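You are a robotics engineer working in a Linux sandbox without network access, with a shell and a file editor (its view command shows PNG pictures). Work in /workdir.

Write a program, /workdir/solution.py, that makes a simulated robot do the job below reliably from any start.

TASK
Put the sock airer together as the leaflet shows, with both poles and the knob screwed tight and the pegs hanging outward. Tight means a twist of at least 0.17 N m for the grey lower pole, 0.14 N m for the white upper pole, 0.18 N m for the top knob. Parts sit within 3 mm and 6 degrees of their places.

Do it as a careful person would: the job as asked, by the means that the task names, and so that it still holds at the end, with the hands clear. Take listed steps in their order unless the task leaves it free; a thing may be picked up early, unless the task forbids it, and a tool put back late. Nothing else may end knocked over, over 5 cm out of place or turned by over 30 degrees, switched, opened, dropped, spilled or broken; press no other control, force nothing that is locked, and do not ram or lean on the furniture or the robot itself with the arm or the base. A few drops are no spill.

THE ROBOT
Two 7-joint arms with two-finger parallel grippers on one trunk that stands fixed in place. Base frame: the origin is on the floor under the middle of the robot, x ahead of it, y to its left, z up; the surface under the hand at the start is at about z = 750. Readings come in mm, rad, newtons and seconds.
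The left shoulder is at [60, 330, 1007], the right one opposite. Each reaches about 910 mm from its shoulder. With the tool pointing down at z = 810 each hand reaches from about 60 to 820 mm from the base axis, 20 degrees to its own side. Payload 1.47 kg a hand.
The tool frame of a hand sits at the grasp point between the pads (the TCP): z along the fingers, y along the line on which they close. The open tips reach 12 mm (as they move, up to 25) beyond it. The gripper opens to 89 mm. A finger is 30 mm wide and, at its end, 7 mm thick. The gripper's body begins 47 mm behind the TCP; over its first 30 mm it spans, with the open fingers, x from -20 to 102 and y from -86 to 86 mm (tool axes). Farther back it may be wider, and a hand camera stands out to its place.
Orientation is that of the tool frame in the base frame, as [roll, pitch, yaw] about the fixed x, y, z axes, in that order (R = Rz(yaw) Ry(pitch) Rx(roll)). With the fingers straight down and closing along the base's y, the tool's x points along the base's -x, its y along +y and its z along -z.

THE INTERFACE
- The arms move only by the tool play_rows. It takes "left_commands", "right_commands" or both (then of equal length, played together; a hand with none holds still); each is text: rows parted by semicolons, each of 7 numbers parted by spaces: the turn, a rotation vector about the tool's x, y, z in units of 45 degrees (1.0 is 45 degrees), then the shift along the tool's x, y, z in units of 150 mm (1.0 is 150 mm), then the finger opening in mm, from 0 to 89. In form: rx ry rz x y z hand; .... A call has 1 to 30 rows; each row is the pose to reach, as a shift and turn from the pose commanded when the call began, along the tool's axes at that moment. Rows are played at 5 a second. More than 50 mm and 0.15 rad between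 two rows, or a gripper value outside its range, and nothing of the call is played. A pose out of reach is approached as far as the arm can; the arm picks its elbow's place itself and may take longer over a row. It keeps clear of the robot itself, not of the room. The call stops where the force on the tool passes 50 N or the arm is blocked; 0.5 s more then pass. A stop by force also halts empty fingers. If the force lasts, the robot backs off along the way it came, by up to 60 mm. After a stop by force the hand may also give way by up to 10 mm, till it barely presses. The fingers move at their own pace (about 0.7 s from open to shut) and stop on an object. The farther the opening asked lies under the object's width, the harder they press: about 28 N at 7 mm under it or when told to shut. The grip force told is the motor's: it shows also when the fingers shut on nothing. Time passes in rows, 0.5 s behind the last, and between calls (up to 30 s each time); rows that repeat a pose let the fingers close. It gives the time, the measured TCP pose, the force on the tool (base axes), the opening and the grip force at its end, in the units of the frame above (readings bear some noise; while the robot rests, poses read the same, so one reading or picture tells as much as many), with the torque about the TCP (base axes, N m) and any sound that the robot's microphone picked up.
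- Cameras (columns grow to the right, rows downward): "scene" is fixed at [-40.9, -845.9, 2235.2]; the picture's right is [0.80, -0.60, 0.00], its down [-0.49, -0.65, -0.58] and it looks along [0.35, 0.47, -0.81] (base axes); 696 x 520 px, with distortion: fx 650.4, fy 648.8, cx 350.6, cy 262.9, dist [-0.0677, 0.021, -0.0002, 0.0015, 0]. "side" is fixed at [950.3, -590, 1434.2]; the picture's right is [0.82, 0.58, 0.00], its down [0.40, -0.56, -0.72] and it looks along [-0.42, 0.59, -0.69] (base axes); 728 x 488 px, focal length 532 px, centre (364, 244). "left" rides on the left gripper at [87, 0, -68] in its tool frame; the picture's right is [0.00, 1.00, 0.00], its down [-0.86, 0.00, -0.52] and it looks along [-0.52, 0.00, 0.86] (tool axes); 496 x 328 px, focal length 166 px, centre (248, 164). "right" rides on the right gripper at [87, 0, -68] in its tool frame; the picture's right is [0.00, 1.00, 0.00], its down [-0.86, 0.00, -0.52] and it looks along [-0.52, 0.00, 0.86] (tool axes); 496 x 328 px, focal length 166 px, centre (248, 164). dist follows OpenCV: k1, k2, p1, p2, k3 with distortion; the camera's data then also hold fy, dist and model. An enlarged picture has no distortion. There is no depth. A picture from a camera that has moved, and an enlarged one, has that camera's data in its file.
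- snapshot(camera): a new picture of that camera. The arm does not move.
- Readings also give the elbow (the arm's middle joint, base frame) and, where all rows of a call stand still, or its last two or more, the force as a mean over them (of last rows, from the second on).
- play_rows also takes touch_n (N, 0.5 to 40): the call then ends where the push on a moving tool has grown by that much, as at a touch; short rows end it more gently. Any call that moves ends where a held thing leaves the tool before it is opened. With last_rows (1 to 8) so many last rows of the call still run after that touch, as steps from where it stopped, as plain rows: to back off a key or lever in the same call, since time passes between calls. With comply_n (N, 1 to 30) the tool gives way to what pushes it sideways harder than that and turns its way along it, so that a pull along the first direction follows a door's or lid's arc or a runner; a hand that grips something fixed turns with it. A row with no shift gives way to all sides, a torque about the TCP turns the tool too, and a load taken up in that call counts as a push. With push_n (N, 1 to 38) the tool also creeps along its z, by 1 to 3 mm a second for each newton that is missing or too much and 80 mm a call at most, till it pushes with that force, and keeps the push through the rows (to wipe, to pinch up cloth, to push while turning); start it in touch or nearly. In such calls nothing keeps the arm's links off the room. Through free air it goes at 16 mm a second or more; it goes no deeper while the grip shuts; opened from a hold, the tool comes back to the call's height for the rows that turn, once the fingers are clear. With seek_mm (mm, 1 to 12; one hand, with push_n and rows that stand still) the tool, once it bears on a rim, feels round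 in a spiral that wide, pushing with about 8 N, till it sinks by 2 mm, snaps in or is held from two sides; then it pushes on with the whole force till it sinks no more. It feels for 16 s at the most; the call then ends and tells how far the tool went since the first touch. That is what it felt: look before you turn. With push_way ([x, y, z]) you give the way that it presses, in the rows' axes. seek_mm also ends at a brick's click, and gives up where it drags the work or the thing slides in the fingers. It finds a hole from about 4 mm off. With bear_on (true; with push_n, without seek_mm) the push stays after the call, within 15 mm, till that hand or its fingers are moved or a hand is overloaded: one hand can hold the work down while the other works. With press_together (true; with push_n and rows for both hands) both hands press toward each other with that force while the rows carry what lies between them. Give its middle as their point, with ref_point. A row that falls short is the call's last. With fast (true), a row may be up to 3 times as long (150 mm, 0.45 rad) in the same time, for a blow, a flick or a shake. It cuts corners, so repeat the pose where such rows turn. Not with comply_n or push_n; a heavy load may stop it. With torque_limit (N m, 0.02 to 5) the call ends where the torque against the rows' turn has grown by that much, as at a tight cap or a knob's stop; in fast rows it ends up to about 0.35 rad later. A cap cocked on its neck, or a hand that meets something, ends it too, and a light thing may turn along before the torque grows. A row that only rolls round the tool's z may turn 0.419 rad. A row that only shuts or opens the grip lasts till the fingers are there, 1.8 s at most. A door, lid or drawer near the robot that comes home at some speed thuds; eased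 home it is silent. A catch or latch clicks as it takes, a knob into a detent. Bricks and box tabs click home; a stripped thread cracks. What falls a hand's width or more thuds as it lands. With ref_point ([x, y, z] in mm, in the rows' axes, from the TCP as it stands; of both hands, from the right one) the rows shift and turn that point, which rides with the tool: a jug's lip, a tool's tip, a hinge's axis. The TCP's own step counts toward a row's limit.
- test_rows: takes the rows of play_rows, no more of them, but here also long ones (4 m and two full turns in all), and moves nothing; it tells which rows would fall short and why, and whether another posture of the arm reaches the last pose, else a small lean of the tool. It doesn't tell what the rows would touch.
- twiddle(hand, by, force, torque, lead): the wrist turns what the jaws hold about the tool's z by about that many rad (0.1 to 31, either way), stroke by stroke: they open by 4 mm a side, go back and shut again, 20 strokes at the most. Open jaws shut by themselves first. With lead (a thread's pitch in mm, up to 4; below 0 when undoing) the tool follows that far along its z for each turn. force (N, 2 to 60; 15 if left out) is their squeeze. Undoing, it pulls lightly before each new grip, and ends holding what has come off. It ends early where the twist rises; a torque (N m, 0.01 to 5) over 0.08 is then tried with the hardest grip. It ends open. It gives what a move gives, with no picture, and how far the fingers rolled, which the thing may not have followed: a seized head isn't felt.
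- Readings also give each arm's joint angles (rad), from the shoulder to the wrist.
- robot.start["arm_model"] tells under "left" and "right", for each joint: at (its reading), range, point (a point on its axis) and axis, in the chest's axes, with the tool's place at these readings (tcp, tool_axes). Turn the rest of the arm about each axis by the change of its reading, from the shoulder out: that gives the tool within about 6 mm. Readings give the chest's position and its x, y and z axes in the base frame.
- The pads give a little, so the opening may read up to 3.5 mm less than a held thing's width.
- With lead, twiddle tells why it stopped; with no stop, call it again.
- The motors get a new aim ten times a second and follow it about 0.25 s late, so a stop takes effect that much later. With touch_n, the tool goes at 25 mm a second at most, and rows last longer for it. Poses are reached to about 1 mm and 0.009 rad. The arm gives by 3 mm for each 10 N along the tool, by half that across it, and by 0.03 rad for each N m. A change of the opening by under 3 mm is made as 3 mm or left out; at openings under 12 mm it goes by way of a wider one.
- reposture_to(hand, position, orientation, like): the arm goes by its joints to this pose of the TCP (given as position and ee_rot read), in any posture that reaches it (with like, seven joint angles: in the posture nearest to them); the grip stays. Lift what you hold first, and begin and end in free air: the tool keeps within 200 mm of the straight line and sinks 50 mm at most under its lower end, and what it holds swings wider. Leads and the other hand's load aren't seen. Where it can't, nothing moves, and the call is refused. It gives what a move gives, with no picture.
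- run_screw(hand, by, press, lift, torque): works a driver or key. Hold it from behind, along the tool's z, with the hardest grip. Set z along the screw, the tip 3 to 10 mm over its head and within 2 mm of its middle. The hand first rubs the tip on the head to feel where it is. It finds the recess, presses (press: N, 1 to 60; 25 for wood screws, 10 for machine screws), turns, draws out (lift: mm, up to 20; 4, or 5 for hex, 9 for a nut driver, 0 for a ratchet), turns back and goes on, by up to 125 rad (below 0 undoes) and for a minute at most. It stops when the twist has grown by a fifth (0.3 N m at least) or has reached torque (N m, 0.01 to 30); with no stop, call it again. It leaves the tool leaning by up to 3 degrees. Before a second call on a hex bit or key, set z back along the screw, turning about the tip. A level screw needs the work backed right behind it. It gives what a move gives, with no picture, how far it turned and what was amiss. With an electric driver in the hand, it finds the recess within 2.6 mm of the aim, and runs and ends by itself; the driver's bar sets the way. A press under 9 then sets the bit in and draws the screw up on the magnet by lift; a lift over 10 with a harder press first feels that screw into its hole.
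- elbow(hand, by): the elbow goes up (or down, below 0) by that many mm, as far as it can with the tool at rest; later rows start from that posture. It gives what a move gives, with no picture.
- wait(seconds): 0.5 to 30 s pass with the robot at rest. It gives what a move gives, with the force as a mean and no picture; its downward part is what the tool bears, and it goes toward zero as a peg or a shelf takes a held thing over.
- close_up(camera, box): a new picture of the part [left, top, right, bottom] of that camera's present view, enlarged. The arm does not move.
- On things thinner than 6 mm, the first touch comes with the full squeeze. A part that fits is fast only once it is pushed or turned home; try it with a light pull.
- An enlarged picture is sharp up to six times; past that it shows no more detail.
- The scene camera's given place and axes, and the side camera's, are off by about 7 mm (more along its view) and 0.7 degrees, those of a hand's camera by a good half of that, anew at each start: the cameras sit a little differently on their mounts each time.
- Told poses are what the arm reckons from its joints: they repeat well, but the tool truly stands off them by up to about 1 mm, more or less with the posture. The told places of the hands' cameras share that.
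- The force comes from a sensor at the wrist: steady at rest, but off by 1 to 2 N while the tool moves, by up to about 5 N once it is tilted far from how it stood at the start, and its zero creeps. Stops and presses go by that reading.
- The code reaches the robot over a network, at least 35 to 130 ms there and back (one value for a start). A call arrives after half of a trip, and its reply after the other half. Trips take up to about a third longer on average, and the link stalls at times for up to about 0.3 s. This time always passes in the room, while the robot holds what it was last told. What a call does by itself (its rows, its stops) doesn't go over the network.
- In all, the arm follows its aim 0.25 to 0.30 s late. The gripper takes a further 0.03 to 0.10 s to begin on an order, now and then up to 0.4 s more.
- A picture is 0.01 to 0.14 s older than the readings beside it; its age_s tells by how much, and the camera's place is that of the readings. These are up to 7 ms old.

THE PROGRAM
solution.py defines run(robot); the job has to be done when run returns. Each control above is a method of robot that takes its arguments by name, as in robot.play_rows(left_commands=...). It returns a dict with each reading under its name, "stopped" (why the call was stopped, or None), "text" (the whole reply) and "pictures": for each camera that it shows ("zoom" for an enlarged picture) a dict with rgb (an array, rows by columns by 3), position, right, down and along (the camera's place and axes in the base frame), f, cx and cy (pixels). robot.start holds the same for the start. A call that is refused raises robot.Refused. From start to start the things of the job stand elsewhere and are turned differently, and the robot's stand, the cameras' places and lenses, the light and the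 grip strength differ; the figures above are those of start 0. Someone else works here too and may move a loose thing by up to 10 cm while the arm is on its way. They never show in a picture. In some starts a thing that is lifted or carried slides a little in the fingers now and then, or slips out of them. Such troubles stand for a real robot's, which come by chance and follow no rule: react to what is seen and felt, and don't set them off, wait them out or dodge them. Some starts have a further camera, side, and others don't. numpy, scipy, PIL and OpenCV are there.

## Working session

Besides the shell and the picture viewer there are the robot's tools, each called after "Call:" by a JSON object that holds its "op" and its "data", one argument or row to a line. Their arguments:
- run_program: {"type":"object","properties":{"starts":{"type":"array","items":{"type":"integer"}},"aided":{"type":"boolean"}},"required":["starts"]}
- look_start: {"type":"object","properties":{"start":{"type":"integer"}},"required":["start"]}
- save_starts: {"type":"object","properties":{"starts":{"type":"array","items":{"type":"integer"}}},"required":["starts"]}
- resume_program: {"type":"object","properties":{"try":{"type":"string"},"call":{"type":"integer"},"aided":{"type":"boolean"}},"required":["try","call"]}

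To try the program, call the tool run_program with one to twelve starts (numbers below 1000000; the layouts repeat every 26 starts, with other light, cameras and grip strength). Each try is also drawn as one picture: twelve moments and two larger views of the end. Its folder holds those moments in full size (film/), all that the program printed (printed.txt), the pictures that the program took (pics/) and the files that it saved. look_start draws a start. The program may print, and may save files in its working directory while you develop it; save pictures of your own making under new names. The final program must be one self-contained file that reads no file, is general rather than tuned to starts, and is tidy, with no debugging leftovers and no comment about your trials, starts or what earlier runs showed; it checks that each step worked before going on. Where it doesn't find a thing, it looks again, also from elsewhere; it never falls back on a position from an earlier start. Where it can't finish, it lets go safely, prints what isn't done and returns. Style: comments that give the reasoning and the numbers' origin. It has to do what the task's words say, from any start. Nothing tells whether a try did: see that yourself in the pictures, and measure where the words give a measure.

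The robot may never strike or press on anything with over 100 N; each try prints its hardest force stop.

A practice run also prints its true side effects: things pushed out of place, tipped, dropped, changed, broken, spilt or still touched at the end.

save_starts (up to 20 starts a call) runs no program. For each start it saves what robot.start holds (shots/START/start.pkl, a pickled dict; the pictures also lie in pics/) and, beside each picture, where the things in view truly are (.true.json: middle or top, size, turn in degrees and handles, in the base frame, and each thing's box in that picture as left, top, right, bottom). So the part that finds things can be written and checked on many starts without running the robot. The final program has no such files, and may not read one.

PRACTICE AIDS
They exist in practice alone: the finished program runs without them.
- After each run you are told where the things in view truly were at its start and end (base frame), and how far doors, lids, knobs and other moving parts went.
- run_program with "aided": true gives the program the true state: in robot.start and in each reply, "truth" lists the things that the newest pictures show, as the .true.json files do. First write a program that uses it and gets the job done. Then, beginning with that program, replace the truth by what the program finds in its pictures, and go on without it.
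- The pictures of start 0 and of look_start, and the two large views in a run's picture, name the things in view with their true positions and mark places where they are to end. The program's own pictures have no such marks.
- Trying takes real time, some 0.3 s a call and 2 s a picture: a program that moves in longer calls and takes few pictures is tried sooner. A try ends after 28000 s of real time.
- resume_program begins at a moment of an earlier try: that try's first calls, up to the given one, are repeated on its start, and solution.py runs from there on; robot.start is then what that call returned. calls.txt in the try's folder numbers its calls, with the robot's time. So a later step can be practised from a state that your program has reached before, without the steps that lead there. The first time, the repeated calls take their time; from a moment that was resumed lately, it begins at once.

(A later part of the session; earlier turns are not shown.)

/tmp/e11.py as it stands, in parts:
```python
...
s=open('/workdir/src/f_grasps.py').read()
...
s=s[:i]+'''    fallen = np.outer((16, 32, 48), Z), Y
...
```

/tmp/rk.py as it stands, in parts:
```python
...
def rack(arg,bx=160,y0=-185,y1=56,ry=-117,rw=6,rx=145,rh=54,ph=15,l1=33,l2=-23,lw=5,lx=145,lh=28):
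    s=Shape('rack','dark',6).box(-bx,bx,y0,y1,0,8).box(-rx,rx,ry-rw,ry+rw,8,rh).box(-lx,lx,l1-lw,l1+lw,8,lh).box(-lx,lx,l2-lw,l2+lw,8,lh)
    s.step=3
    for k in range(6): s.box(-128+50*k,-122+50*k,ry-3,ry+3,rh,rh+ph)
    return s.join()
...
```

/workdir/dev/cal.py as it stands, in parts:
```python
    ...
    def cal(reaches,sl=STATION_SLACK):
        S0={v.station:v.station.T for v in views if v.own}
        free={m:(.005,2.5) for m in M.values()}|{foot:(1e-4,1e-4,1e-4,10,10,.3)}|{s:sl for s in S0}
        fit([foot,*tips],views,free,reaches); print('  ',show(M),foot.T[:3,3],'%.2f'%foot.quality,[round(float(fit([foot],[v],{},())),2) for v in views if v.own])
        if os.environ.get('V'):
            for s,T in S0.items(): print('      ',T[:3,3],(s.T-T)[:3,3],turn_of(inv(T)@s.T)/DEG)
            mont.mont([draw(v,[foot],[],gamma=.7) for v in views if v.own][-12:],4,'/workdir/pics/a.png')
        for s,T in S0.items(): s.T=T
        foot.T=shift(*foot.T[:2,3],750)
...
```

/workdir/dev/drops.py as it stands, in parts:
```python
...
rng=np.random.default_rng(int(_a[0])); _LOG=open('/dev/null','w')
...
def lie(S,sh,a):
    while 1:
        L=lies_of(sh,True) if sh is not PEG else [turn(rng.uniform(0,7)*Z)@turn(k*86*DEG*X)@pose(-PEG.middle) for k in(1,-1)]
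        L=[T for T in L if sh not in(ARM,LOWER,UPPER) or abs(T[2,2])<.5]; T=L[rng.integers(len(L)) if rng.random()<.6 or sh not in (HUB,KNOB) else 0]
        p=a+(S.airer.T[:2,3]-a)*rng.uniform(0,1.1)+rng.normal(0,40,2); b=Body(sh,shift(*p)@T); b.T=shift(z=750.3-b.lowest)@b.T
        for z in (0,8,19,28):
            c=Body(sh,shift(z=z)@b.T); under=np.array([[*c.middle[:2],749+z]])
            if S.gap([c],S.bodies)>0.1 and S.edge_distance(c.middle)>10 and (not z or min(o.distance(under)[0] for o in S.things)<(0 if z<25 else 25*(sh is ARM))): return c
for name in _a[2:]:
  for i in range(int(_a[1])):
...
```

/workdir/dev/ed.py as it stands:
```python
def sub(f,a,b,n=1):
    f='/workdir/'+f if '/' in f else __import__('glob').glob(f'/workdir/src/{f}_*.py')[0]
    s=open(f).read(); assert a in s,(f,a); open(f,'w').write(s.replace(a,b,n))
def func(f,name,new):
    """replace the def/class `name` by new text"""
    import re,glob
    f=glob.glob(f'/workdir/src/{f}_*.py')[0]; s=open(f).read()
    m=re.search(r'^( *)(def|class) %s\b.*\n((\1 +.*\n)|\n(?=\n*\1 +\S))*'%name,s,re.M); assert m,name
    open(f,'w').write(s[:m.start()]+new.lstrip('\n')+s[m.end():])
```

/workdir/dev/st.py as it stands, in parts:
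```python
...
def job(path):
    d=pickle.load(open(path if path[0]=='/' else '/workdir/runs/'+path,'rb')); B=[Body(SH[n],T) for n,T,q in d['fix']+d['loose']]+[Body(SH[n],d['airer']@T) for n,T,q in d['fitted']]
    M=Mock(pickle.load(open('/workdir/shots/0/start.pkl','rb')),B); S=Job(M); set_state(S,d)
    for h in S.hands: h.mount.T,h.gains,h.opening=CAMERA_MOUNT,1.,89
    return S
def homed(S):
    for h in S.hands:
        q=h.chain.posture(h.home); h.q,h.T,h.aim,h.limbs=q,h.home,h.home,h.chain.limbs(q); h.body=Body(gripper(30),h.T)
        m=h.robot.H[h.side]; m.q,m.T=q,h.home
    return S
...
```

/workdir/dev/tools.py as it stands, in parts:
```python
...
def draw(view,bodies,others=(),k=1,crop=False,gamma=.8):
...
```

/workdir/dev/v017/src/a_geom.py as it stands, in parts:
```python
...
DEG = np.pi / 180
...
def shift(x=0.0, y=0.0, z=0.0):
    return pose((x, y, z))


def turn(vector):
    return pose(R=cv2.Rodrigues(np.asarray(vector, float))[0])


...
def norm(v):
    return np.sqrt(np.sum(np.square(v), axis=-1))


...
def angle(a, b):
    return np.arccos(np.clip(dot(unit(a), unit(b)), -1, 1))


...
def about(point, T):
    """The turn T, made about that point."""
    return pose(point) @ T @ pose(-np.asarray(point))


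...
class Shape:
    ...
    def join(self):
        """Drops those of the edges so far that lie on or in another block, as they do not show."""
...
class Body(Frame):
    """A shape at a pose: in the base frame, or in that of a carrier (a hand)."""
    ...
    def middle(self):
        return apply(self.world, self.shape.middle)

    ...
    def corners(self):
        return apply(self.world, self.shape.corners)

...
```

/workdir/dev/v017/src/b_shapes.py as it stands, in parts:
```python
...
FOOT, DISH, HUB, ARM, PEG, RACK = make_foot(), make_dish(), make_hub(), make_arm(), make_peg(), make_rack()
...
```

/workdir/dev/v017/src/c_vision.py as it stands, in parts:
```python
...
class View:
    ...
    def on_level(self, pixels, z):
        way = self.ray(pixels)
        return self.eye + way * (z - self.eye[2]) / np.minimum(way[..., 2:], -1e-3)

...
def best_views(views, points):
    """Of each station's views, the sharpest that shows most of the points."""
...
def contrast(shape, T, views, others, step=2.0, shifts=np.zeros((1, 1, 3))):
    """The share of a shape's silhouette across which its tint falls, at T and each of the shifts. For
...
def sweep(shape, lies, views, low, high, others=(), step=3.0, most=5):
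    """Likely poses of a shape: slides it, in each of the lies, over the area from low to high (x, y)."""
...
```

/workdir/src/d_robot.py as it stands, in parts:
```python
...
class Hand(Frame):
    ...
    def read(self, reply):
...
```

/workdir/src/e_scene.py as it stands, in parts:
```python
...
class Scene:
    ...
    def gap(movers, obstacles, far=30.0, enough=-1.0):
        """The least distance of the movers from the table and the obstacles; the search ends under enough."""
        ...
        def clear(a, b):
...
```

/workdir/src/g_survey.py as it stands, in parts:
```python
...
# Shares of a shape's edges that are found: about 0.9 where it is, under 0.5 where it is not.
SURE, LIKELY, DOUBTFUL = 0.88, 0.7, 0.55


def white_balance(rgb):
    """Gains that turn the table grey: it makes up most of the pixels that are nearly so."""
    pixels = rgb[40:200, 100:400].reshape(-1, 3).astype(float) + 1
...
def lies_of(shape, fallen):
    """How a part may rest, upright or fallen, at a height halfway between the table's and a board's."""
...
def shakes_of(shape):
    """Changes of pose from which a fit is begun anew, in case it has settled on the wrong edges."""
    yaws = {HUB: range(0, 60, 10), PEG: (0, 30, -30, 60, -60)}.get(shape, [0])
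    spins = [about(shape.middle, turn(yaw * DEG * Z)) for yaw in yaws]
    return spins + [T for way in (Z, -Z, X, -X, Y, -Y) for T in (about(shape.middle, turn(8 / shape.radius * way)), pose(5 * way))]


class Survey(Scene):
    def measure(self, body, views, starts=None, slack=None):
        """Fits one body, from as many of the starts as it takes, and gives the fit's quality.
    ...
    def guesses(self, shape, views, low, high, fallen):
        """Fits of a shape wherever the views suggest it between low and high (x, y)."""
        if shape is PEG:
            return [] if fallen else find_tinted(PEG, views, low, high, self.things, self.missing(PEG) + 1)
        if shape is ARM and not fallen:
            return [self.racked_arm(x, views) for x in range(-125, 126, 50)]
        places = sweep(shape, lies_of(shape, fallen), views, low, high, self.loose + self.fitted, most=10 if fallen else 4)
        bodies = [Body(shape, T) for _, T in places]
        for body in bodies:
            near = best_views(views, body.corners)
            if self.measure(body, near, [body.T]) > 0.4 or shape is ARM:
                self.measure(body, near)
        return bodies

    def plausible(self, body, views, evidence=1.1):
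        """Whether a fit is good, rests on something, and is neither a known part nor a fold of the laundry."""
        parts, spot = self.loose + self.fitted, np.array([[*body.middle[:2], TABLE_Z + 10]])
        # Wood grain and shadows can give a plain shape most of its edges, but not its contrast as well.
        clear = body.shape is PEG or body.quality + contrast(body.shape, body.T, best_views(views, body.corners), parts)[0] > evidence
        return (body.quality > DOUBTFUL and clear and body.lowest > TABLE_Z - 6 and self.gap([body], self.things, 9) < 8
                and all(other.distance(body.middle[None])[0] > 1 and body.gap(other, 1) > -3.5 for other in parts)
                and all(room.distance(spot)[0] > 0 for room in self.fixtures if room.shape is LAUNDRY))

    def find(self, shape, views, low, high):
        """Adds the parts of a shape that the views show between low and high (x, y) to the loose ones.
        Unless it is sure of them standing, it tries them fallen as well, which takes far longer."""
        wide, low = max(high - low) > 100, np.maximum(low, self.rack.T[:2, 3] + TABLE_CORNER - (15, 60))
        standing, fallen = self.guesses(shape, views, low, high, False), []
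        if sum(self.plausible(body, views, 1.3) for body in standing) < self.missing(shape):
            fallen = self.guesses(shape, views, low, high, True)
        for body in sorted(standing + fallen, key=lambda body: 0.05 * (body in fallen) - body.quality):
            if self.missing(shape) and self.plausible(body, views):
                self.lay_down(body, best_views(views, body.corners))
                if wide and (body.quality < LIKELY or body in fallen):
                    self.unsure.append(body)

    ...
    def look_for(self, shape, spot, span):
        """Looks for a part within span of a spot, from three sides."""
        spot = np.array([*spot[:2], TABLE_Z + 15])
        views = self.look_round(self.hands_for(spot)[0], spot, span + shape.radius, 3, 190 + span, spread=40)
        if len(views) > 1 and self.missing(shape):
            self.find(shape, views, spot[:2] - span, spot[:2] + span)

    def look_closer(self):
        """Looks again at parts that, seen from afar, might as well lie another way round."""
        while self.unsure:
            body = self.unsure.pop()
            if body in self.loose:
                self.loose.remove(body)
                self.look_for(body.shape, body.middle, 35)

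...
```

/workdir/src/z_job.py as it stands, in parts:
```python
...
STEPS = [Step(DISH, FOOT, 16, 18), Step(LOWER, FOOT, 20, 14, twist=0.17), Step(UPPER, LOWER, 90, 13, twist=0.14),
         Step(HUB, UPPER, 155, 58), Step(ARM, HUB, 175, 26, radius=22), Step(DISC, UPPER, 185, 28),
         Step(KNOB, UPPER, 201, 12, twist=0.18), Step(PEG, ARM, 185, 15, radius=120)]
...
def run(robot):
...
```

```bash
cd /workdir; kill -- -$(cat /tmp/bash_jobs.1000/874fa9996aba/pid); pkill -f dev/mock.py; sed -i 's/timeout 1500 python /timeout 900 python -u /' fuzz; for n in 12 3 5 7 9 13; do echo "== $n"; grep "CHAOS\|HIT" /tmp/m$n.txt | head -12; grep -h "TROUBLE\|DRAG\|SET DOWN" /tmp/mock_$n/log.txt | sed -E 's/ +/ /g' | cut -c1-130 | head -9;  tail -1 /tmp/mock_$n/log.txt | cut -c1-100; done
```

```text
== 12
CHAOS move 213 lock disc [377. 131. 772.]
CHAOS slide 608 arm
CHAOS slide 610 arm
CHAOS move 863 peg [ 592. -481.  763.]
[640 847 110 p145] TROUBLE the lock disc is not where it was
[866 1153 131 p188] TROUBLE the peg is not where it was
[1080 1441 155 p233] END
== 3
[211 267 42 p59] TROUBLE the left hand was stopped on its way: the held thing left the tool
[504 684 74 p113] TROUBLE the right hand was stopped on its way: the held thing left the tool
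[612 816 103 p136] TROUBLE the right hand was stopped on its way: the held thing left the tool
[852 1103 718 p214] TROUBLE the arm is nowhere to be seen
[991 1249 1319 p274] TROUBLE the arm is nowhere to be seen
[1026 1287 1408 p289]    . l wait {'seconds': 0.5} [466.8 335.7 991.1] e [-0. -0.  0.] F [0. 0. 0.] 
== 5
CHAOS slide 270 white pole
CHAOS slide 315 hub
CHAOS slide 563 arm
CHAOS drop 603 lock disc [440. 147. 766.] 1.0
CHAOS slide 627 lock disc
CHAOS drop 669 knob [486. -95. 779.] -1.0
[603 788 66 p140] TROUBLE the left hand was stopped on its way: the held thing left the tool
[669 870 73 p152] TROUBLE the left hand was stopped on its way: the held thing left the tool
[794 991 96 p209] TROUBLE the knob is nowhere to be seen
[906 1101 118 p263] TROUBLE the knob is nowhere to be seen
[1018 1211 138 p317] TROUBLE the knob is nowhere to be seen
[1130 1321 158 p371] TROUBLE the knob is nowhere to be seen
[1242 1431 179 p425] TROUBLE the knob is nowhere to be seen
[1354 1541 199 p479] TROUBLE the knob is nowhere to be seen
[1466 1652 219 p533] TROUBLE the knob is nowhere to be seen
[2366 2542 386 p965] END
== 7
CHAOS drop 197 dish [510.  50. 787.] 1.0
CHAOS move 203 lock disc [517. 301. 766.]
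CHAOS move 464 knob [514. 399. 768.]
CHAOS move 597 arm [ 506. -108.  799.]
[197 238 42 p65] TROUBLE the left hand was stopped on its way: the held thing left the tool
[317 352 54 p122] TROUBLE the dish is nowhere to be seen
[425 455 64 p176] TROUBLE the dish is nowhere to be seen
[533 557 74 p230] TROUBLE the dish is nowhere to be seen
[641 660 84 p284] TROUBLE the dish is nowhere to be seen
[749 763 95 p338] TROUBLE the dish is nowhere to be seen
[857 865 105 p392] TROUBLE the dish is nowhere to be seen
[965 968 115 p446] TROUBLE the dish is nowhere to be seen
[1073 1070 126 p500] TROUBLE the dish is nowhere to be seen
[1833 1797 198 p878] END
== 9
[439 608 63 p104] TROUBLE the right hand was stopped on its way: the held thing left the tool
[733 936 675 p200] TROUBLE the arm is nowhere to be seen
[815 1023 958 p236]    . l wait {'seconds': 0.5} [391.8 187.2 991. ] e [-0.1 -0.   0. ] F [0. 0. 0.]
== 13
[464 633 59 p104] TROUBLE the right hand was stopped on its way: the held thing left the tool
[491 667 98 p111] TROUBLE the arm is not where it was
[662 885 219 p156]    . l wait {'seconds': 0.5} [436.8 389.7 991. ] e [-0. -0. -0.] F [0. 0. 0.] M [
```

```bash
cd /workdir; sed -n '1,23p;204,275p' src/c_vision.py; cat dev/fallen.py
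```

```text
# ----------------------------------------------------------------------------------------
# Measuring: the shapes' edges are fitted to the edges in pictures.
# ----------------------------------------------------------------------------------------
STATION_SLACK = (7e-4, 0.4)     # rad and mm by which a hand stands off its told pose
PART_RADIUS = 70                # mm: the loose parts are smaller, the foot and the fixtures larger


def tint_of(rgb, tint):
    """How much white-balanced colours are like a part of that tint, and unlike what it lies on."""
    r, g, b = (rgb[..., i] + 4.0 for i in range(3))
    if tint == "orange":        # gloss pales a peg to the saturation of wood, but it stays redder
        return ramp(1 - g / r - np.clip(0.5 - 0.46 * b / r, 0.16, 0.33), -0.02, 0.015) * ramp(r, 20, 30)
    if tint == "teal":
        return ramp(1 - r / g, 0.22, 0.40) * ramp(g / b, 0.75, 0.88) * ramp(g, 14, 24)
    if tint == "blue":
        return ramp(1 - r / b, 0.28, 0.42) * ramp(b / g, 1.15, 1.30) * ramp(b, 20, 32)
    if tint == "warm":
        return ramp(1 - b / r, 0.22, 0.34) * ramp(1 - g / r, 0.1, 0.17) * ramp(r, 20, 30)
    if tint == "wood":
        return ramp(1 - b / r, 0.15, 0.35)
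    return 0.8 * (np.log(b) if tint == "white" else -np.log(r))


def contrast(shape, T, views, others, step=2.0, shifts=np.zeros((1, 1, 3))):
    """The share of a shape's silhouette across which its tint falls, at T and each of the shifts. For
    a part, a fall on one side only is the edge of something larger, and wood inside is no part."""
    total, count = np.zeros((2, len(shifts)))
    for view in views:
        points, _, outs, outer, shown = shape.outline(apply(inv(T), view.eye))
        some = np.flatnonzero(outer & shown)
        some = some[np.linspace(0, len(some) - 1, 36).astype(int)]
        inner, beyond = (view.project(shifts + apply(T, points[some] + k * step * outs[some])) for k in (-1, 1))
        tint, clear = view.tint(shape.tint), view.clear(tuple(others))
        valid = sample(clear, beyond) * sample(clear, inner) * view.inside(beyond)
        fall = ramp(sample(tint, inner) - sample(tint, beyond), 0.02, 0.2) * valid
        if shape.radius < PART_RADIUS:
            fall *= 1 - sample(view.tint("warm"), inner)
            total -= norm(fall @ unit((beyond - inner).mean(0))) / len(some)
        total, count = total + fall.mean(1), count + valid.mean(1)
    return total / (count + 0.3)


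def sweep(shape, lies, views, low, high, others=(), step=3.0, most=5):
    """Likely poses of a shape: slides it, in each of the lies, over the area from low to high (x, y)."""
    grid, found = lattice((-8 * step, -8 * step, 0), (8 * step, 8 * step, 0), step).reshape(-1, 1, 3), []
    for x, y in itertools.product(*(np.arange(a + 8 * step, b + 8 * step, 17 * step) for a, b in zip(low, high))):
        near = grid + (x, y, TABLE_Z + 15)
        if shape.tint in ("teal", "blue") and max(sample(v.tint(shape.tint), v.project(near)).max() for v in views) < 0.5:
            continue
        sharpest = best_views(views, near.mean(0) + (8 * step + shape.radius) * circle(8)) if shape.radius < PART_RADIUS else views
        for T in shift(x, y) @ np.array(lies):
            score = contrast(shape, T, sharpest, others, step, grid)
            found.append((score.max(), pose(grid[score.argmax(), 0]) @ T))
    found.sort(key=lambda f: -f[0])
    return found[:most]


def carve(shape, views, middle, span, others, most=10):
    """Likely poses, in any lie, of a brightly tinted shape within span of middle.

    Each point of space scores by how many of the views show the tint there. Random poses are
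    bred till the shape's inside covers the best-scoring points.
    """
    random, step = np.random.default_rng(0), shape.radius / 20
    low, high = middle - span - shape.radius, middle + span + shape.radius
    low[2] = max(low[2], TABLE_Z - 2 * step)
    space = lattice(low, high, step)
    points, worth = space.reshape(-1, 3), 0.0
    for view in views:
        pixels = view.project(points)
        tinted = sample(view.mask(shape.tint, others), pixels)
        claimed = sample(view.cover([o for o in others if o.shape.tint == shape.tint]), pixels) > 0.5
        worth = worth + np.where(claimed | view.behind(points, others) | ~view.inside(pixels), 0.3, 2.5 * tinted - 1.5)
    worth, hopeful = worth / len(views), np.flatnonzero(worth > 0)
    worth[points[:, 2] < TABLE_Z - 1] = -1.5
    for body in others:
        worth[hopeful[body.distance(points[hopeful], 1) < -1]] = -1.5
    seeds = points[worth > 0.5 * worth.max() + 0.2]
    if not len(seeds):
        return []
    worth = np.pad(worth.reshape(space.shape[:3]), 1, constant_values=-1.5)
    inside = random.uniform(shape.low, shape.high, (4000, 3))
    inside = inside[np.abs(shape.distance(inside) + 0.9) < 0.6][:130] - shape.middle

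    def score(places, turns):
        cells = ((inside @ turns.transpose(0, 2, 1) + places[:, None] - low) / step + 1.5).astype(int)
        return worth.flat[np.ravel_multi_index(cells.T, worth.shape, mode="clip")].mean(0)

    places = seeds[random.integers(len(seeds), size=12000)] + random.normal(0, step, (12000, 3))
    turns = Rotation.random(len(places), random_state=random).as_matrix()
    scores = score(places, turns)
    for keep, spread in ((300, 1), (200, 0.8), (150, 0.6), (100, 0.45), (80, 0.3), (60, 0.2), (60, 0.12)):
        kept = np.argsort(-scores)[:keep].repeat(24)
        change = random.normal(0, spread, (len(kept), 6)) * (np.arange(len(kept)) % 24 > 0)[:, None]
        places = places[kept] + change[:, :3] * shape.radius / 12
exec(open('/workdir/dev/tools.py').read())
note=lambda *a:None
CASES=[('016_start21',p,ARM) for p in (137,140,143,146,149,152,203,206,209)]+[('016_start18',p,ARM) for p in (135,147,156,162,171)]+[('016_start23',p,ARM) for p in (139,142,163)]+[('016_start19',p,LOWER) for p in (95,99,102,112,116)]+[('016_start24',p,LOWER) for p in (86,90,93,103)]+[('016_start14',p,LOWER) for p in (99,102)]
for run,p,shape in CASES[int(sys.argv[1])::2]:
    V=loadv(run); views=[V[i]() for i in range(p-3,p)]; state=views[0].state
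    for v in views: v.own.append(v.other)
    S=Survey.__new__(Survey); S.hands=[]; S.fixtures=state[:5]; S.loose=state[5:]; S.fitted=[]
    spot=np.mean([v.on_level(np.array([[248,164.]]),765)[0,:2] for v in views[1:]],0); t=time.time()
    G=sweep(shape,lies_of(shape,True),views,np.maximum(spot-125,(365,-900)),spot+125,S.loose,most=6); o=[]
    for s,T in G:
        b=Body(shape,T); S.measure(b,views); o.append((b.quality+contrast(shape,b.T,views,S.loose)[0],b.quality,s,b))
    o.sort(key=lambda x:-x[0]); b=o[0][3]
    print(run[9:],p,shape.name,b.middle.round(),'tilt%d'%(angle(b.T[:3,2],Z)/DEG),' '.join('s%.2f q%.2f c%.2f |'%(s,q,c-q) for c,q,s,b in o[:3]),'%.0fs'%(time.time()-t),flush=True)
```

```bash
cd /workdir; cat > dev/finds.py <<'EOF'
"""python dev/finds.py SEED N shape...: random fallen lies -> is the part found again by look_for?"""
exec(open('/workdir/dev/drops.py').read().split('for name in _a[2:]')[0])
ONLY=os.environ.get('ONLY')
for name in _a[2:]:
  for i in range(int(_a[1])):
    tag=name+str(rng.integers(1,7) if name in('arm','peg') else 1); path=rng.choice(sorted(glob.glob(f'/workdir/runs/01[467]*/state_{tag}.pkl')))
    S=homed(job(path)); step=[s for s in STEPS if s.shape.name[:4]==name][0]; t=time.process_time(); M=S.left.robot
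    P=[b for b in S.loose if b.shape is step.shape]
    if not P: continue
    S.loose.remove(P[0]); b=lie(S,step.shape,P[0].middle[:2]); min((o for o in M.bodies if o.shape is b.shape),key=lambda o:norm(o.middle-P[0].middle)).T=b.T; n=len(S.loose); spot=b.middle+rng.normal(0,35,3)
    if ONLY and ONLY!=name+str(i): continue
    V=[]; keep=lambda h,p,v:V.append(v)
    S.look_for(step.shape,spot,125); first=[(round(norm(o.middle-b.middle)),round(float(o.quality),2)) for o in S.loose[n:]]; t1=time.process_time()-t; V1=V[:]; S.look_closer()
    c=Body(b.shape,b.T); q=S.measure(c,V1,[c.T])
    print(name,i,path[23:-4].replace('/state',''),b.middle.round(),'airer',(b.middle-S.airer.T[:3,3])[:2].round(),'rack',(b.middle-S.rack.T[:3,3])[:2].round(),'tilt%d'%(angle(b.T[:3,2],Z)/DEG),len(V1),'true %.2f+%.2f'%(q,contrast(b.shape,b.T,V1,S.loose[:n]+S.fitted)[0]),first,'->',[(round(norm(o.middle-b.middle)),round(float(o.quality),2),round(angle(o.T[:3,2],b.T[:3,2])/DEG)) for o in S.loose[n:]] or 'MISSED','%.0f+%.0fs'%(t1,time.process_time()-t-t1),flush=True)
    if ONLY: mont_=np.hstack([draw(v,[b]) for v in V1]); cv2.imwrite('/workdir/pics/a.png',mont_[...,::-1]); sys.exit()
EOF
(timeout 500 python dev/finds.py 1 14 arm > /tmp/d1.txt 2>&1 & timeout 500 python dev/finds.py 2 4 grey whit hub lock knob peg > /tmp/d2.txt 2>&1; wait); sed -E 's/ +/ /g' /tmp/d1.txt /tmp/d2.txt | cut -c1-200
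```

```text
arm 0 17_arm3 [ 607. -152. 754.] airer [ 88. -110.] rack [-21. 112.] tilt90 3 true 0.90+0.77 [(7, 0.62)] -> [(1, 0.97, 0)] 30+17s
arm 1 44_arm3 [498. 126. 754.] airer [-20. 95.] rack [-127. 247.] tilt90 3 true 0.90+0.59 [(1, 0.92)] -> [(1, 0.94, 0)] 23+13s
arm 2 48_arm5 [ 646. -122. 754.] airer [ 78. -110.] rack [-29. 98.] tilt90 3 true 0.77+0.67 [(0, 0.82)] -> [(0, 0.91, 2)] 29+13s
arm 3 108_arm1 [ 635. -216. 782.] airer [ 171. -148.] rack [61. 55.] tilt90 3 true 0.94+0.82 [(3, 0.66)] -> MISSED 28+15s
arm 4 104_arm6 [394. -94. 782.] airer [ -72. -101.] rack [-181. 77.] tilt90 3 true 0.83+0.67 [] -> MISSED 24+0s
arm 5 15_arm1 [542. 33. 782.] airer [74. -2.] rack [-34. 154.] tilt90 3 true 0.76+0.20 [] -> MISSED 27+0s
arm 6 108_arm4 [ 554. -200. 782.] airer [ 89. -132.] rack [-20. 71.] tilt90 3 true 0.84+0.76 [(3, 0.67)] -> MISSED 27+15s
arm 7 107_arm5 [ 505. -160. 782.] airer [ 48. -85.] rack [-63. 113.] tilt90 3 true 0.92+0.65 [] -> MISSED 29+0s
arm 8 46_arm2 [ 684. -227. 782.] airer [ 117. -113.] rack [ 7. 45.] tilt90 3 true 0.83+0.76 [(14, 0.53)] -> MISSED 28+16s
arm 9 107_arm5 [ 469. -313. 782.] airer [ 13. -237.] rack [-98. -40.] tilt90 3 true 0.87+0.86 [] -> MISSED 26+0s
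arm 11 110_arm6 [ 455. -239. 782.] airer [ -62. -188.] rack [-170. 32.] tilt90 3 true 0.86+0.72 [] -> MISSED 21+0s
arm 12 45_arm3 [ 581. -275. 782.] airer [ 117. -132.] rack [ 5. 46.] tilt90 3 true 0.91+0.80 [(12, 0.64)] -> MISSED 28+16s
arm 13 48_arm1 [ 743. -221. 782.] airer [ 174. -210.] rack [67. -1.] tilt90 3 true 0.86+0.87 [(2, 0.62)] -> MISSED 26+18s
grey 0 45_grey1 [399. -48. 762.] airer [-65. 95.] rack [-177. 273.] tilt90 3 true 0.91+0.86 [(1, 0.96)] -> [(1, 0.94, 0)] 8+5s
grey 1 21_grey1 [727. 235. 770.] airer [210. 154.] rack [102. 356.] tilt90 3 true 0.95+0.87 [(0, 0.97)] -> [(0, 0.95, 0)] 10+5s
grey 2 47_grey1 [648. 115. 762.] airer [131. 35.] rack [ 23. 237.] tilt90 3 true 0.89+0.85 [(1, 0.96)] -> [(1, 0.98, 0)] 11+7s
grey 3 106_grey1 [628. 44. 770.] airer [121. 116.] rack [ 12. 365.] tilt90 3 true 0.93+0.87 [(0, 0.97)] -> [(0, 0.98, 0)] 10+6s
whit 0 25_whit1 [497. 206. 761.] airer [-20. 171.] rack [-128. 328.] tilt90 3 true 0.88+0.80 [(1, 0.88)] -> [(0, 0.94, 0)] 11+6s
whit 1 107_whit1 [537. -7. 761.] airer [80. 69.] rack [-30. 266.] tilt90 3 true 0.66+0.72 [(0, 0.66)] -> [(0, 0.79, 0)] 10+6s
whit 2 105_whit1 [618. 136. 769.] airer [147. 156.] rack [ 38. 324.] tilt90 3 true 0.77+0.76 [(1, 0.74)] -> [(0, 0.78, 0)] 9+4s
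whit 3 114_whit1 [446. 98. 761.] airer [ 24. 158.] rack [-82. 328.] tilt90 3 true 0.79+0.81 [(1, 0.82)] -> [(1, 0.85, 0)] 11+5s
hub 0 15_hub1 [499. 168. 790.] airer [ 31. 134.] rack [-77. 290.] tilt90 3 true 0.95+0.68 [(0, 0.91)] -> [(0, 0.96, 0)] 12+4s
hub 1 112_hub1 [499. 164. 764.] airer [ 53. 133.] rack [ 56. 291.] tilt179 3 true 0.97+0.86 [(0, 0.6)] -> [(0, 0.57, 180)] 3+2s
hub 2 21_hub1 [501. 213. 798.] airer [-15. 133.] rack [-124. 335.] tilt90 3 true 0.94+0.71 [(1, 0.95)] -> [(0, 0.96, 0)] 8+5s
hub 3 13_hub1 [554. 198. 798.] airer [ 38. 207.] rack [-71. 419.] tilt90 3 true 0.91+0.79 [(0, 0.94)] -> [(0, 0.95, 0)] 6+4s
lock 0 13_lock1 [504. 144. 766.] airer [-12. 152.] rack [-121. 365.] tilt179 3 true 0.86+0.84 [(0, 0.88)] -> [(0, 0.95, 0)] 3+1s
lock 1 139_lock1 [462. -28. 758.] airer [ -4. 126.] rack [-113. 293.] tilt179 3 true 0.80+0.81 [(1, 0.8)] -> [(0, 0.94, 0)] 5+2s
lock 2 25_lock1 [540. 150. 758.] airer [ 22. 115.] rack [-85. 271.] tilt179 3 true 0.86+0.79 [(1, 0.85)] -> [(1, 0.9, 0)] 8+2s
lock 3 108_lock1 [513. 144. 766.] airer [ 48. 212.] rack [-62. 415.] tilt179 3 true 0.91+0.83 [(11, 0.75)] -> [(11, 0.75, 179)] 1+0s
knob 0 109_knob1 [508. 137. 773.] airer [ 47. 238.] rack [-61. 388.] tilt90 3 true 0.88+0.89 [(0, 0.92)] -> [(0, 0.92, 0)] 3+2s
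knob 1 104_knob1 [571. 341. 773.] airer [104. 334.] rack [ -4. 513.] tilt90 3 true 0.87+0.90 [(1, 0.93)] -> [(1, 0.93, 180)] 2+2s
knob 2 45_knob1 [580. 111. 773.] airer [116. 254.] rack [ 5. 432.] tilt90 3 true 0.84+0.87 [(0, 0.94)] -> [(0, 0.97, 179)] 1+2s
knob 3 114_knob1 [412. 44. 765.] airer [-10. 103.] rack [-116. 273.] tilt90 3 true 0.86+0.81 [(0, 0.92)] -> [(0, 0.95, 1)] 5+4s
peg 0 47_peg5 [455. -53. 757.] airer [ -62. -133.] rack [-170. 68.] tilt86 3 true 0.88+0.00 [(0, 0.88)] -> [(0, 0.88, 0)] 1+0s
peg 1 25_peg1 [ 602. -144. 785.] airer [ 86. -178.] rack [-22. -22.] tilt86 3 true 0.90+0.00 [(0, 0.92)] -> [(0, 0.92, 1)] 1+0s
peg 2 44_peg1 [ 765. -193. 765.] airer [ 246. -224.] rack [141. -72.] tilt86 3 true 0.91+0.00 [(1, 0.92)] -> [(1, 0.92, 0)] 1+0s
peg 3 105_peg5 [ 570. -246. 765.] airer [ 99. -229.] rack [-10. -58.] tilt86 3 true 0.93+0.00 [(1, 0.93)] -> [(1, 0.93, 0)] 1+0s
```

```bash
cd /workdir; cat > /tmp/e17.py <<'EOF'
exec(open('/workdir/dev/ed.py').read())
sub('g','''        places = sweep(shape, lies_of(shape, fallen), views, low, high, self.loose + self.fitted, most=10 if fallen else 4)
''','''        lies, parts = lies_of(shape, fallen), self.loose + self.fitted
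        places = sweep(shape, lies, views, low, high, parts, most=10 if fallen else 4)
        for base, height in ((self.rack, 24), (self.fitted[0], 15)) if fallen else ():      # on the rails, or in the dish
            raised = [shift(z=height) @ T for T in lies + lies_of(shape, False)]
            places += sweep(shape, raised, views, *np.clip([base.corners.min(0)[:2], base.corners.max(0)[:2]], low, high), parts)
''')
sub('g','def plausible(self, body, views, evidence=1.1):','def plausible(self, body, views):')
sub('g','parts)[0] > evidence','parts)[0] > 1.1')
sub('g','''        if sum(self.plausible(body, views, 1.3) for body in standing)''','''        sure = LIKELY if shape is ARM else 0.8      # a round part on its head fits fairly well upright
        if sum(body.quality > sure and self.plausible(body, views) for body in standing)''')
s=open('/workdir/dev/drops.py').read()
s=s.replace("rng.uniform(0,1.1)","(1 if os.environ.get('DISH') else rng.uniform(0,1.1))").replace("for z in (0,8,19,28):","for z in (20,) if os.environ.get('DISH') else (0,8,20,28):").replace("749+z","748.5+z")
open('/workdir/dev/drops.py','w').write(s)
EOF
python /tmp/e17.py; grep -n "def make_dish" -A12 src/b_shapes.py
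(timeout 560 python dev/finds.py 1 12 arm > /tmp/d1.txt 2>&1 & DISH=1 timeout 250 python dev/drops.py 2 3 peg knob whit > /tmp/d2.txt 2>&1; DISH=1 timeout 250 python dev/finds.py 2 3 peg knob whit >> /tmp/d2.txt 2>&1; wait); sed -E 's/ +/ /g' /tmp/d1.txt /tmp/d2.txt | cut -c1-200
```

```text
24:def make_dish():
25-    s = Shape("dish", "blue", 3).prism(circle(24)[:, :2] * 56, 0, 3, edges=False)
26-    for k in range(18):
27-        s.prism([(54, 0), (55.5, 0), (59.8, 18), (58, 18)], -10, 10, turn(Z * k * 20 * DEG) @ ACROSS, edges=False)
28-    return s.ring(56.3, 0, -1).ring(61.1, 18, 1).ring(58, 18, 1, -1).ring(4.4, 4, 1, -1).done()
29-
30-
31-def make_hub():
32-    s = Shape("hub", "teal").prism(circle(24)[:, :2] * 40, 0, 28, edges=False).ring(40, 0, -1).ring(4.4, 28, 1, -1)
33-    s.tubes.append((40, 0, 16))
34-    a = np.linspace(9, 51, 12) * DEG
35-    for T in SIXTHS:
36-        out, side, way = T[:3, 0], T[:3, 1], apply(T, np.column_stack([np.cos(a), np.sin(a), 0 * a]))
arm 0 17_arm3 [ 607. -152. 754.] airer [ 88. -110.] rack [-21. 112.] tilt90 3 true 0.90+0.77 [(7, 0.62)] -> [(1, 0.97, 0)] 53+17s
arm 1 44_arm3 [498. 126. 754.] airer [-20. 95.] rack [-127. 247.] tilt90 3 true 0.90+0.59 [(1, 0.92)] -> [(1, 0.94, 0)] 35+20s
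arm 2 48_arm5 [ 646. -122. 754.] airer [ 78. -110.] rack [-29. 98.] tilt90 3 true 0.77+0.67 [(0, 0.82)] -> [(0, 0.91, 2)] 52+21s
arm 3 108_arm1 [ 635. -216. 782.] airer [ 171. -148.] rack [61. 55.] tilt90 3 true 0.95+0.82 [(1, 0.94)] -> [(1, 0.91, 0)] 45+19s
arm 4 104_arm6 [394. -94. 782.] airer [ -72. -101.] rack [-181. 77.] tilt90 3 true 0.83+0.67 [] -> MISSED 42+0s
arm 5 15_arm1 [542. 33. 782.] airer [74. -2.] rack [-34. 154.] tilt90 3 true 0.66+0.20 [(4, 0.64)] -> [(2, 0.98, 1)] 50+15s
arm 6 108_arm4 [ 554. -200. 782.] airer [ 89. -132.] rack [-20. 71.] tilt90 3 true 0.81+0.76 [(0, 0.84)] -> [(0, 0.9, 1)] 46+21s
arm 7 107_arm5 [ 505. -160. 782.] airer [ 48. -85.] rack [-63. 113.] tilt90 3 true 0.92+0.65 [] -> MISSED 51+0s
0 108_peg6 [429. -59. 777.] airer [-36. 8.] rack [-145. 212.] tilt86 NONE 2s
1 17_peg4 [527. -9. 777.] airer [ 6. 34.] rack [-101. 255.] tilt86 NONE 1s
2 15_peg2 [474. 50. 777.] airer [ 6. 16.] rack [-103. 172.] tilt86 NONE 2s
0 15_knob1 [474. 64. 785.] airer [ 6. 29.] rack [-102. 185.] tilt90 NONE 2s
1 13_knob1 [539. 16. 785.] airer [22. 25.] rack [-86. 237.] tilt90 NONE 3s
2 111_knob1 [506. 14. 785.] airer [-11. -33.] rack [-119. 135.] tilt90 NONE 2s
peg 0 111_peg6 [481. 56. 777.] airer [-36. 8.] rack [-144. 177.] tilt86 3 true 0.91+0.00 [(1, 0.95)] -> [(1, 0.95, 0)] 2+0s
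peg 1 105_peg2 [461. -0. 777.] airer [-11. 16.] rack [-120. 188.] tilt86 3 true 0.87+0.00 [(1, 0.89)] -> [(1, 0.89, 0)] 2+0s
peg 2 17_peg6 [523. -66. 777.] airer [ 2. -23.] rack [-105. 198.] tilt86 3 true 0.90+0.00 [(1, 0.91)] -> [(1, 0.91, 0)] 2+0s
knob 0 44_knob1 [541. 56. 785.] airer [22. 25.] rack [-84. 177.] tilt90 3 true 0.90+0.00 [] -> MISSED 7+0s
knob 1 14_knob1 [ 544. -112. 785.] airer [ 7. -28.] rack [-31. 159.] tilt90 3 true 0.95+0.00 [] -> MISSED 4+0s
knob 2 13_knob1 [532. -41. 780.] airer [ 15. -33.] rack [-93. 180.] tilt179 3 true 0.85+0.00 [] -> MISSED 5+0s
```

```bash
cd /workdir; cat > /tmp/e18.py <<'EOF'
exec(open('/workdir/dev/ed.py').read())
sub('c','''    total, count = np.zeros((2, len(shifts)))
''','''    total, count = np.zeros((2, len(shifts)))
    others = tuple(other for other in others if other.shape not in (FOOT, DISH) or other.shape.tint == shape.tint)      # it may lie on those
''')
sub('c','view.clear(tuple(others))','view.clear(others)')
EOF
python /tmp/e18.py; cat >> dev/finds.py <<'EOF'
EOF
sed -i 's/^    V=\[\]; keep=/    if ONLY: g0=S.guesses; S.guesses=lambda *a:[print(a[-1],o.middle.round(),round(float(o.quality),2),"tilt%d"%(angle(o.T[:3,2],Z)\/DEG),S.plausible(o,a[1])) or o for o in g0(*a)]\n    V=[]; keep=/' dev/finds.py
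(ONLY=arm4 python dev/finds.py 1 12 arm > /tmp/d1.txt 2>&1; cp pics/a.png pics/b.png) & sleep 15; ONLY=arm7 python dev/finds.py 1 12 arm > /tmp/d2.txt 2>&1; wait; sed -E 's/ +/ /g' /tmp/d1.txt /tmp/d2.txt | grep -v "^False" | cut -c1-150; python -c "
import cv2,numpy as np
cv2.imwrite('/workdir/pics/a.png',np.vstack([cv2.imread('/workdir/pics/b.png'),cv2.imread('/workdir/pics/a.png')]))"
```

```text
True [392. -92. 776.] 0.48 tilt13 False
True [395. -98. 769.] 0.38 tilt12 False
True [392. -87. 773.] 0.43 tilt11 False
True [390. -86. 770.] 0.5 tilt19 False
True [405. -57. 769.] 0.35 tilt17 False
True [401. -66. 770.] 0.4 tilt21 False
True [386. -67. 761.] 0.27 tilt93 False
True [392. -90. 772.] 0.28 tilt10 False
True [397. -77. 767.] 0.34 tilt89 False
True [388. -82. 760.] 0.42 tilt88 False
True [414. -66. 782.] 0.46 tilt92 False
True [413. -77. 793.] 0.28 tilt9 False
True [411. -72. 782.] 0.5 tilt91 False
True [412. -78. 786.] 0.3 tilt13 False
True [413. -80. 788.] 0.29 tilt11 False
True [409. -71. 780.] 0.51 tilt7 False
True [411. -68. 781.] 0.46 tilt6 False
True [411. -68. 780.] 0.46 tilt6 False
True [413. -64. 781.] 0.48 tilt7 False
True [409. -68. 782.] 0.48 tilt90 False
arm 4 104_arm6 [394. -94. 782.] airer [ -72. -101.] rack [-181. 77.] tilt90 3 true 0.83+0.72 [] -> MISSED 47+0s
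True [ 506. -158. 780.] 0.7 tilt3 False
True [ 498. -160. 780.] 0.67 tilt4 False
True [ 506. -158. 780.] 0.69 tilt5 False
True [ 498. -159. 781.] 0.56 tilt13 False
True [ 498. -161. 780.] 0.67 tilt87 False
True [ 508. -160. 770.] 0.49 tilt104 False
True [ 496. -159. 779.] 0.58 tilt90 False
True [ 505. -151. 771.] 0.38 tilt9 False
True [ 509. -156. 777.] 0.5 tilt79 False
True [ 506. -160. 781.] 0.66 tilt87 False
True [ 569. -193. 780.] 0.27 tilt63 False
True [ 567. -195. 781.] 0.28 tilt110 False
True [ 574. -187. 784.] 0.21 tilt92 False
True [ 448. -178. 792.] 0.21 tilt15 False
True [ 572. -189. 783.] 0.2 tilt91 False
True [ 548. -149. 781.] 0.36 tilt4 False
True [ 542. -150. 782.] 0.42 tilt17 False
True [ 505. -150. 776.] 0.29 tilt85 False
True [ 506. -150. 773.] 0.41 tilt86 False
True [ 508. -156. 776.] 0.54 tilt95 False
arm 7 107_arm5 [ 505. -160. 782.] airer [ 48. -85.] rack [-63. 113.] tilt90 3 true 0.92+0.62 [] -> MISSED 55+0s
```

```bash
cd /workdir; cat > /tmp/e19.py <<'EOF'
exec(open('/workdir/dev/ed.py').read())
sub('g','''        for body in bodies:
            near = best_views(views, body.corners)
            if self.measure(body, near, [body.T]) > 0.4 or shape is ARM:
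                self.measure(body, near)
        return bodies
''','''        for body in bodies:
            self.measure(body, best_views(views, body.corners), [body.T])
        for most, changes in ((6, shakes_of(shape)), (2, ARM_FLIPS if shape is ARM else shakes_of(shape))):
            for body in sorted(bodies, key=lambda body: -body.quality)[:most]:
                self.measure(body, best_views(views, body.corners), [body.T @ change for change in changes])
        return bodies
''')
sub('g','''SURE, LIKELY, DOUBTFUL = 0.88, 0.7, 0.55
''','''SURE, LIKELY, DOUBTFUL = 0.88, 0.7, 0.55
# An arm's bar looks much the same rolled over, end for end, or slid along.
ARM_FLIPS = [shift(x) @ about(np.array([54, 0, 5]), turn(yaw * DEG * Z) @ turn(roll * DEG * X))
             for x in (0, 8, -8) for yaw in (0, 180) for roll in (0, 90, -90, 180)]
''')
EOF
python /tmp/e19.py; grep -n "def make_arm" -A8 src/b_shapes.py; python - <<'EOF'
s=open('/workdir/dev/fallen.py').read()
i=s.index("    S=Survey.__new__")
s=s[:i]+'''    S=Survey.__new__(Survey); S.hands=[]; S.fixtures=state[:5]; S.fitted=[b for b in state if b.shape is FOOT]; S.loose=[b for b in state[5:] if b.shape is not FOOT]; S.rack=state[2]
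    spot=np.mean([v.on_level(np.array([[248,164.]]),765)[0,:2] for v in views[1:]],0); t=time.time()
    G=sorted(S.guesses(shape,views,np.maximum(spot-125,(365,-900)),spot+125,True),key=lambda b:-b.quality); b=G[0]
    print(run[9:],p,shape.name,b.middle.round(),'tilt%d'%(angle(b.T[:3,2],Z)/DEG),' '.join('q%.2f %d|'%(b.quality,S.plausible(b,views)) for b in G[:3]),'%.0fs'%(time.time()-t),flush=True)
'''
s=s.replace("(137,140,143,146,149,152,203,206,209)","(137,143,149,206)").replace("(95,99,102,112,116)","(95,102)").replace("(86,90,93,103)","(86,93)")
open('/workdir/dev/fallen.py','w').write(s)
EOF
timeout 570 python dev/fallen.py 0 > /tmp/d1.txt 2>&1 & timeout 570 python dev/fallen.py 1 > /tmp/d2.txt 2>&1; wait; cat /tmp/d1.txt /tmp/d2.txt | sort | sed -E 's/ +/ /g' | cut -c1-150
```

```text
43:def make_arm():
44-    """x runs outward from the hook's middle; z is 0 on the bar's underside."""
45-    s = Shape("arm", "white").box(-2.9, 103.9, -4, 4, 0, 9.8, rounding=0.6)
46-    return s.box(-2.9, 3, -4, 4, -18, 0, rounding=0.6).box(95.1, 100.9, -2.9, 2.9, 9.8, 24.8, rounding=0.6).join()
47-
48-
49-def make_peg():
50-    """The origin is in the square socket's lower mouth; the clip is on the +x side."""
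51-    s = Shape("peg", "orange", 1.5).box(-6.5, 6.5, -6.5, 6.5, 0, 15.9, rounding=0.6)
14 102 grey pole [787. 164. 762.] tilt90 q0.89 1| q0.86 1| q0.85 1| 10s
14 99 grey pole [780. 180. 761.] tilt90 q0.90 1| q0.89 1| q0.82 1| 10s
18 135 arm [654. -26. 754.] tilt90 q0.79 1| q0.79 1| q0.69 0| 41s
18 147 arm [653. -26. 753.] tilt82 q0.77 1| q0.77 1| q0.68 1| 39s
18 156 arm [654. -26. 753.] tilt83 q0.80 1| q0.80 1| q0.72 0| 40s
18 162 arm [654. -26. 754.] tilt87 q0.75 1| q0.75 1| q0.64 0| 37s
18 171 arm [654. -25. 753.] tilt81 q0.77 1| q0.74 0| q0.67 1| 36s
19 102 grey pole [ 367. -269. 771.] tilt89 q0.54 0| q0.48 0| q0.44 0| 19s
19 95 grey pole [ 362. -214. 781.] tilt170 q0.69 0| q0.44 0| q0.44 0| 17s
21 137 arm [654. -8. 770.] tilt170 q0.74 0| q0.73 1| q0.68 1| 37s
21 143 arm [ 798. -286. 789.] tilt14 q0.43 0| q0.43 0| q0.43 0| 40s
21 149 arm [654. -14. 768.] tilt9 q0.70 1| q0.70 1| q0.59 0| 44s
21 206 arm [644. 16. 754.] tilt88 q0.79 1| q0.79 1| q0.68 1| 39s
23 139 arm [ 682. -109. 764.] tilt18 q0.79 0| q0.79 0| q0.78 0| 43s
23 142 arm [ 655. -103. 764.] tilt21 q0.83 0| q0.79 0| q0.78 0| 39s
23 163 arm [ 545. -120. 763.] tilt31 q0.83 0| q0.83 1| q0.80 1| 41s
24 86 grey pole [364. 3. 763.] tilt89 q0.58 0| q0.55 0| q0.49 0| 11s
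24 93 grey pole [ 362. -243. 791.] tilt165 q0.60 0| q0.57 0| q0.52 0| 18s
```

```bash
cd /workdir; sed -e 's/^for run,p,shape in CASES.*/for run,p,shape in [[("016_start23",139,ARM)],[("016_start21",137,ARM)]][int(sys.argv[1])]:/' dev/fallen.py > /tmp/f2.py; cat >> /tmp/f2.py <<'EOF'
    for b in G[:3]:
        P=S.loose+S.fitted; print(b.middle.round(),b.T[:3,0].round(2),b.T[:3,2].round(2),'q%.2f c%.2f low%.1f gap%.1f'%(b.quality,contrast(shape,b.T,best_views(views,b.corners),P)[0],b.lowest,S.gap([b],S.things,9)),[(o.shape.name,round(float(b.gap(o,1)),1)) for o in P+[S.rack] if b.gap(o,1)<0])
    cv2.imwrite('/workdir/pics/%s.png'%'ab'[int(sys.argv[1])],np.hstack([draw(v,[G[0]]) for v in views])[...,::-1])
EOF
python /tmp/f2.py 0 & python /tmp/f2.py 1; wait; python -c "
import cv2,numpy as np
cv2.imwrite('/workdir/pics/a.png',np.vstack([cv2.imread('/workdir/pics/a.png'),cv2.imread('/workdir/pics/b.png')]))"
```

```text
21 137 arm [654.  -8. 770.] tilt170 q0.74 0| q0.73 1| q0.68 1| 36s
[654.  -8. 770.] [-0.02  0.99 -0.17] [ 0.02 -0.17 -0.99] q0.74 c0.44 low739.9 gap-10.1 []
[654.  -1. 765.] [-0.01  0.99 -0.17] [-0.05  0.17  0.98] q0.73 c0.48 low752.3 gap-2.0 [('rack', -2.0)]
[654.  -1. 766.] [-0.    0.98 -0.18] [0.14 0.18 0.97] q0.68 c0.46 low752.6 gap-2.4 [('rack', -2.4)]
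23 139 arm [ 682. -109.  764.] tilt18 q0.79 0| q0.79 0| q0.78 0| 42s
[ 682. -109.  764.] [-0.97  0.24 -0.  ] [-0.08 -0.31  0.95] q0.79 c0.81 low742.5 gap-7.5 [('rack', -3.9)]
[ 681. -109.  764.] [ 0.97 -0.25  0.02] [-0.1  -0.3   0.95] q0.79 c0.73 low741.3 gap-8.7 [('rack', -2.8)]
[ 681. -109.  764.] [ 0.97 -0.25  0.02] [-0.09 -0.29  0.95] q0.78 c0.73 low741.4 gap-8.6 [('rack', -2.9)]
```

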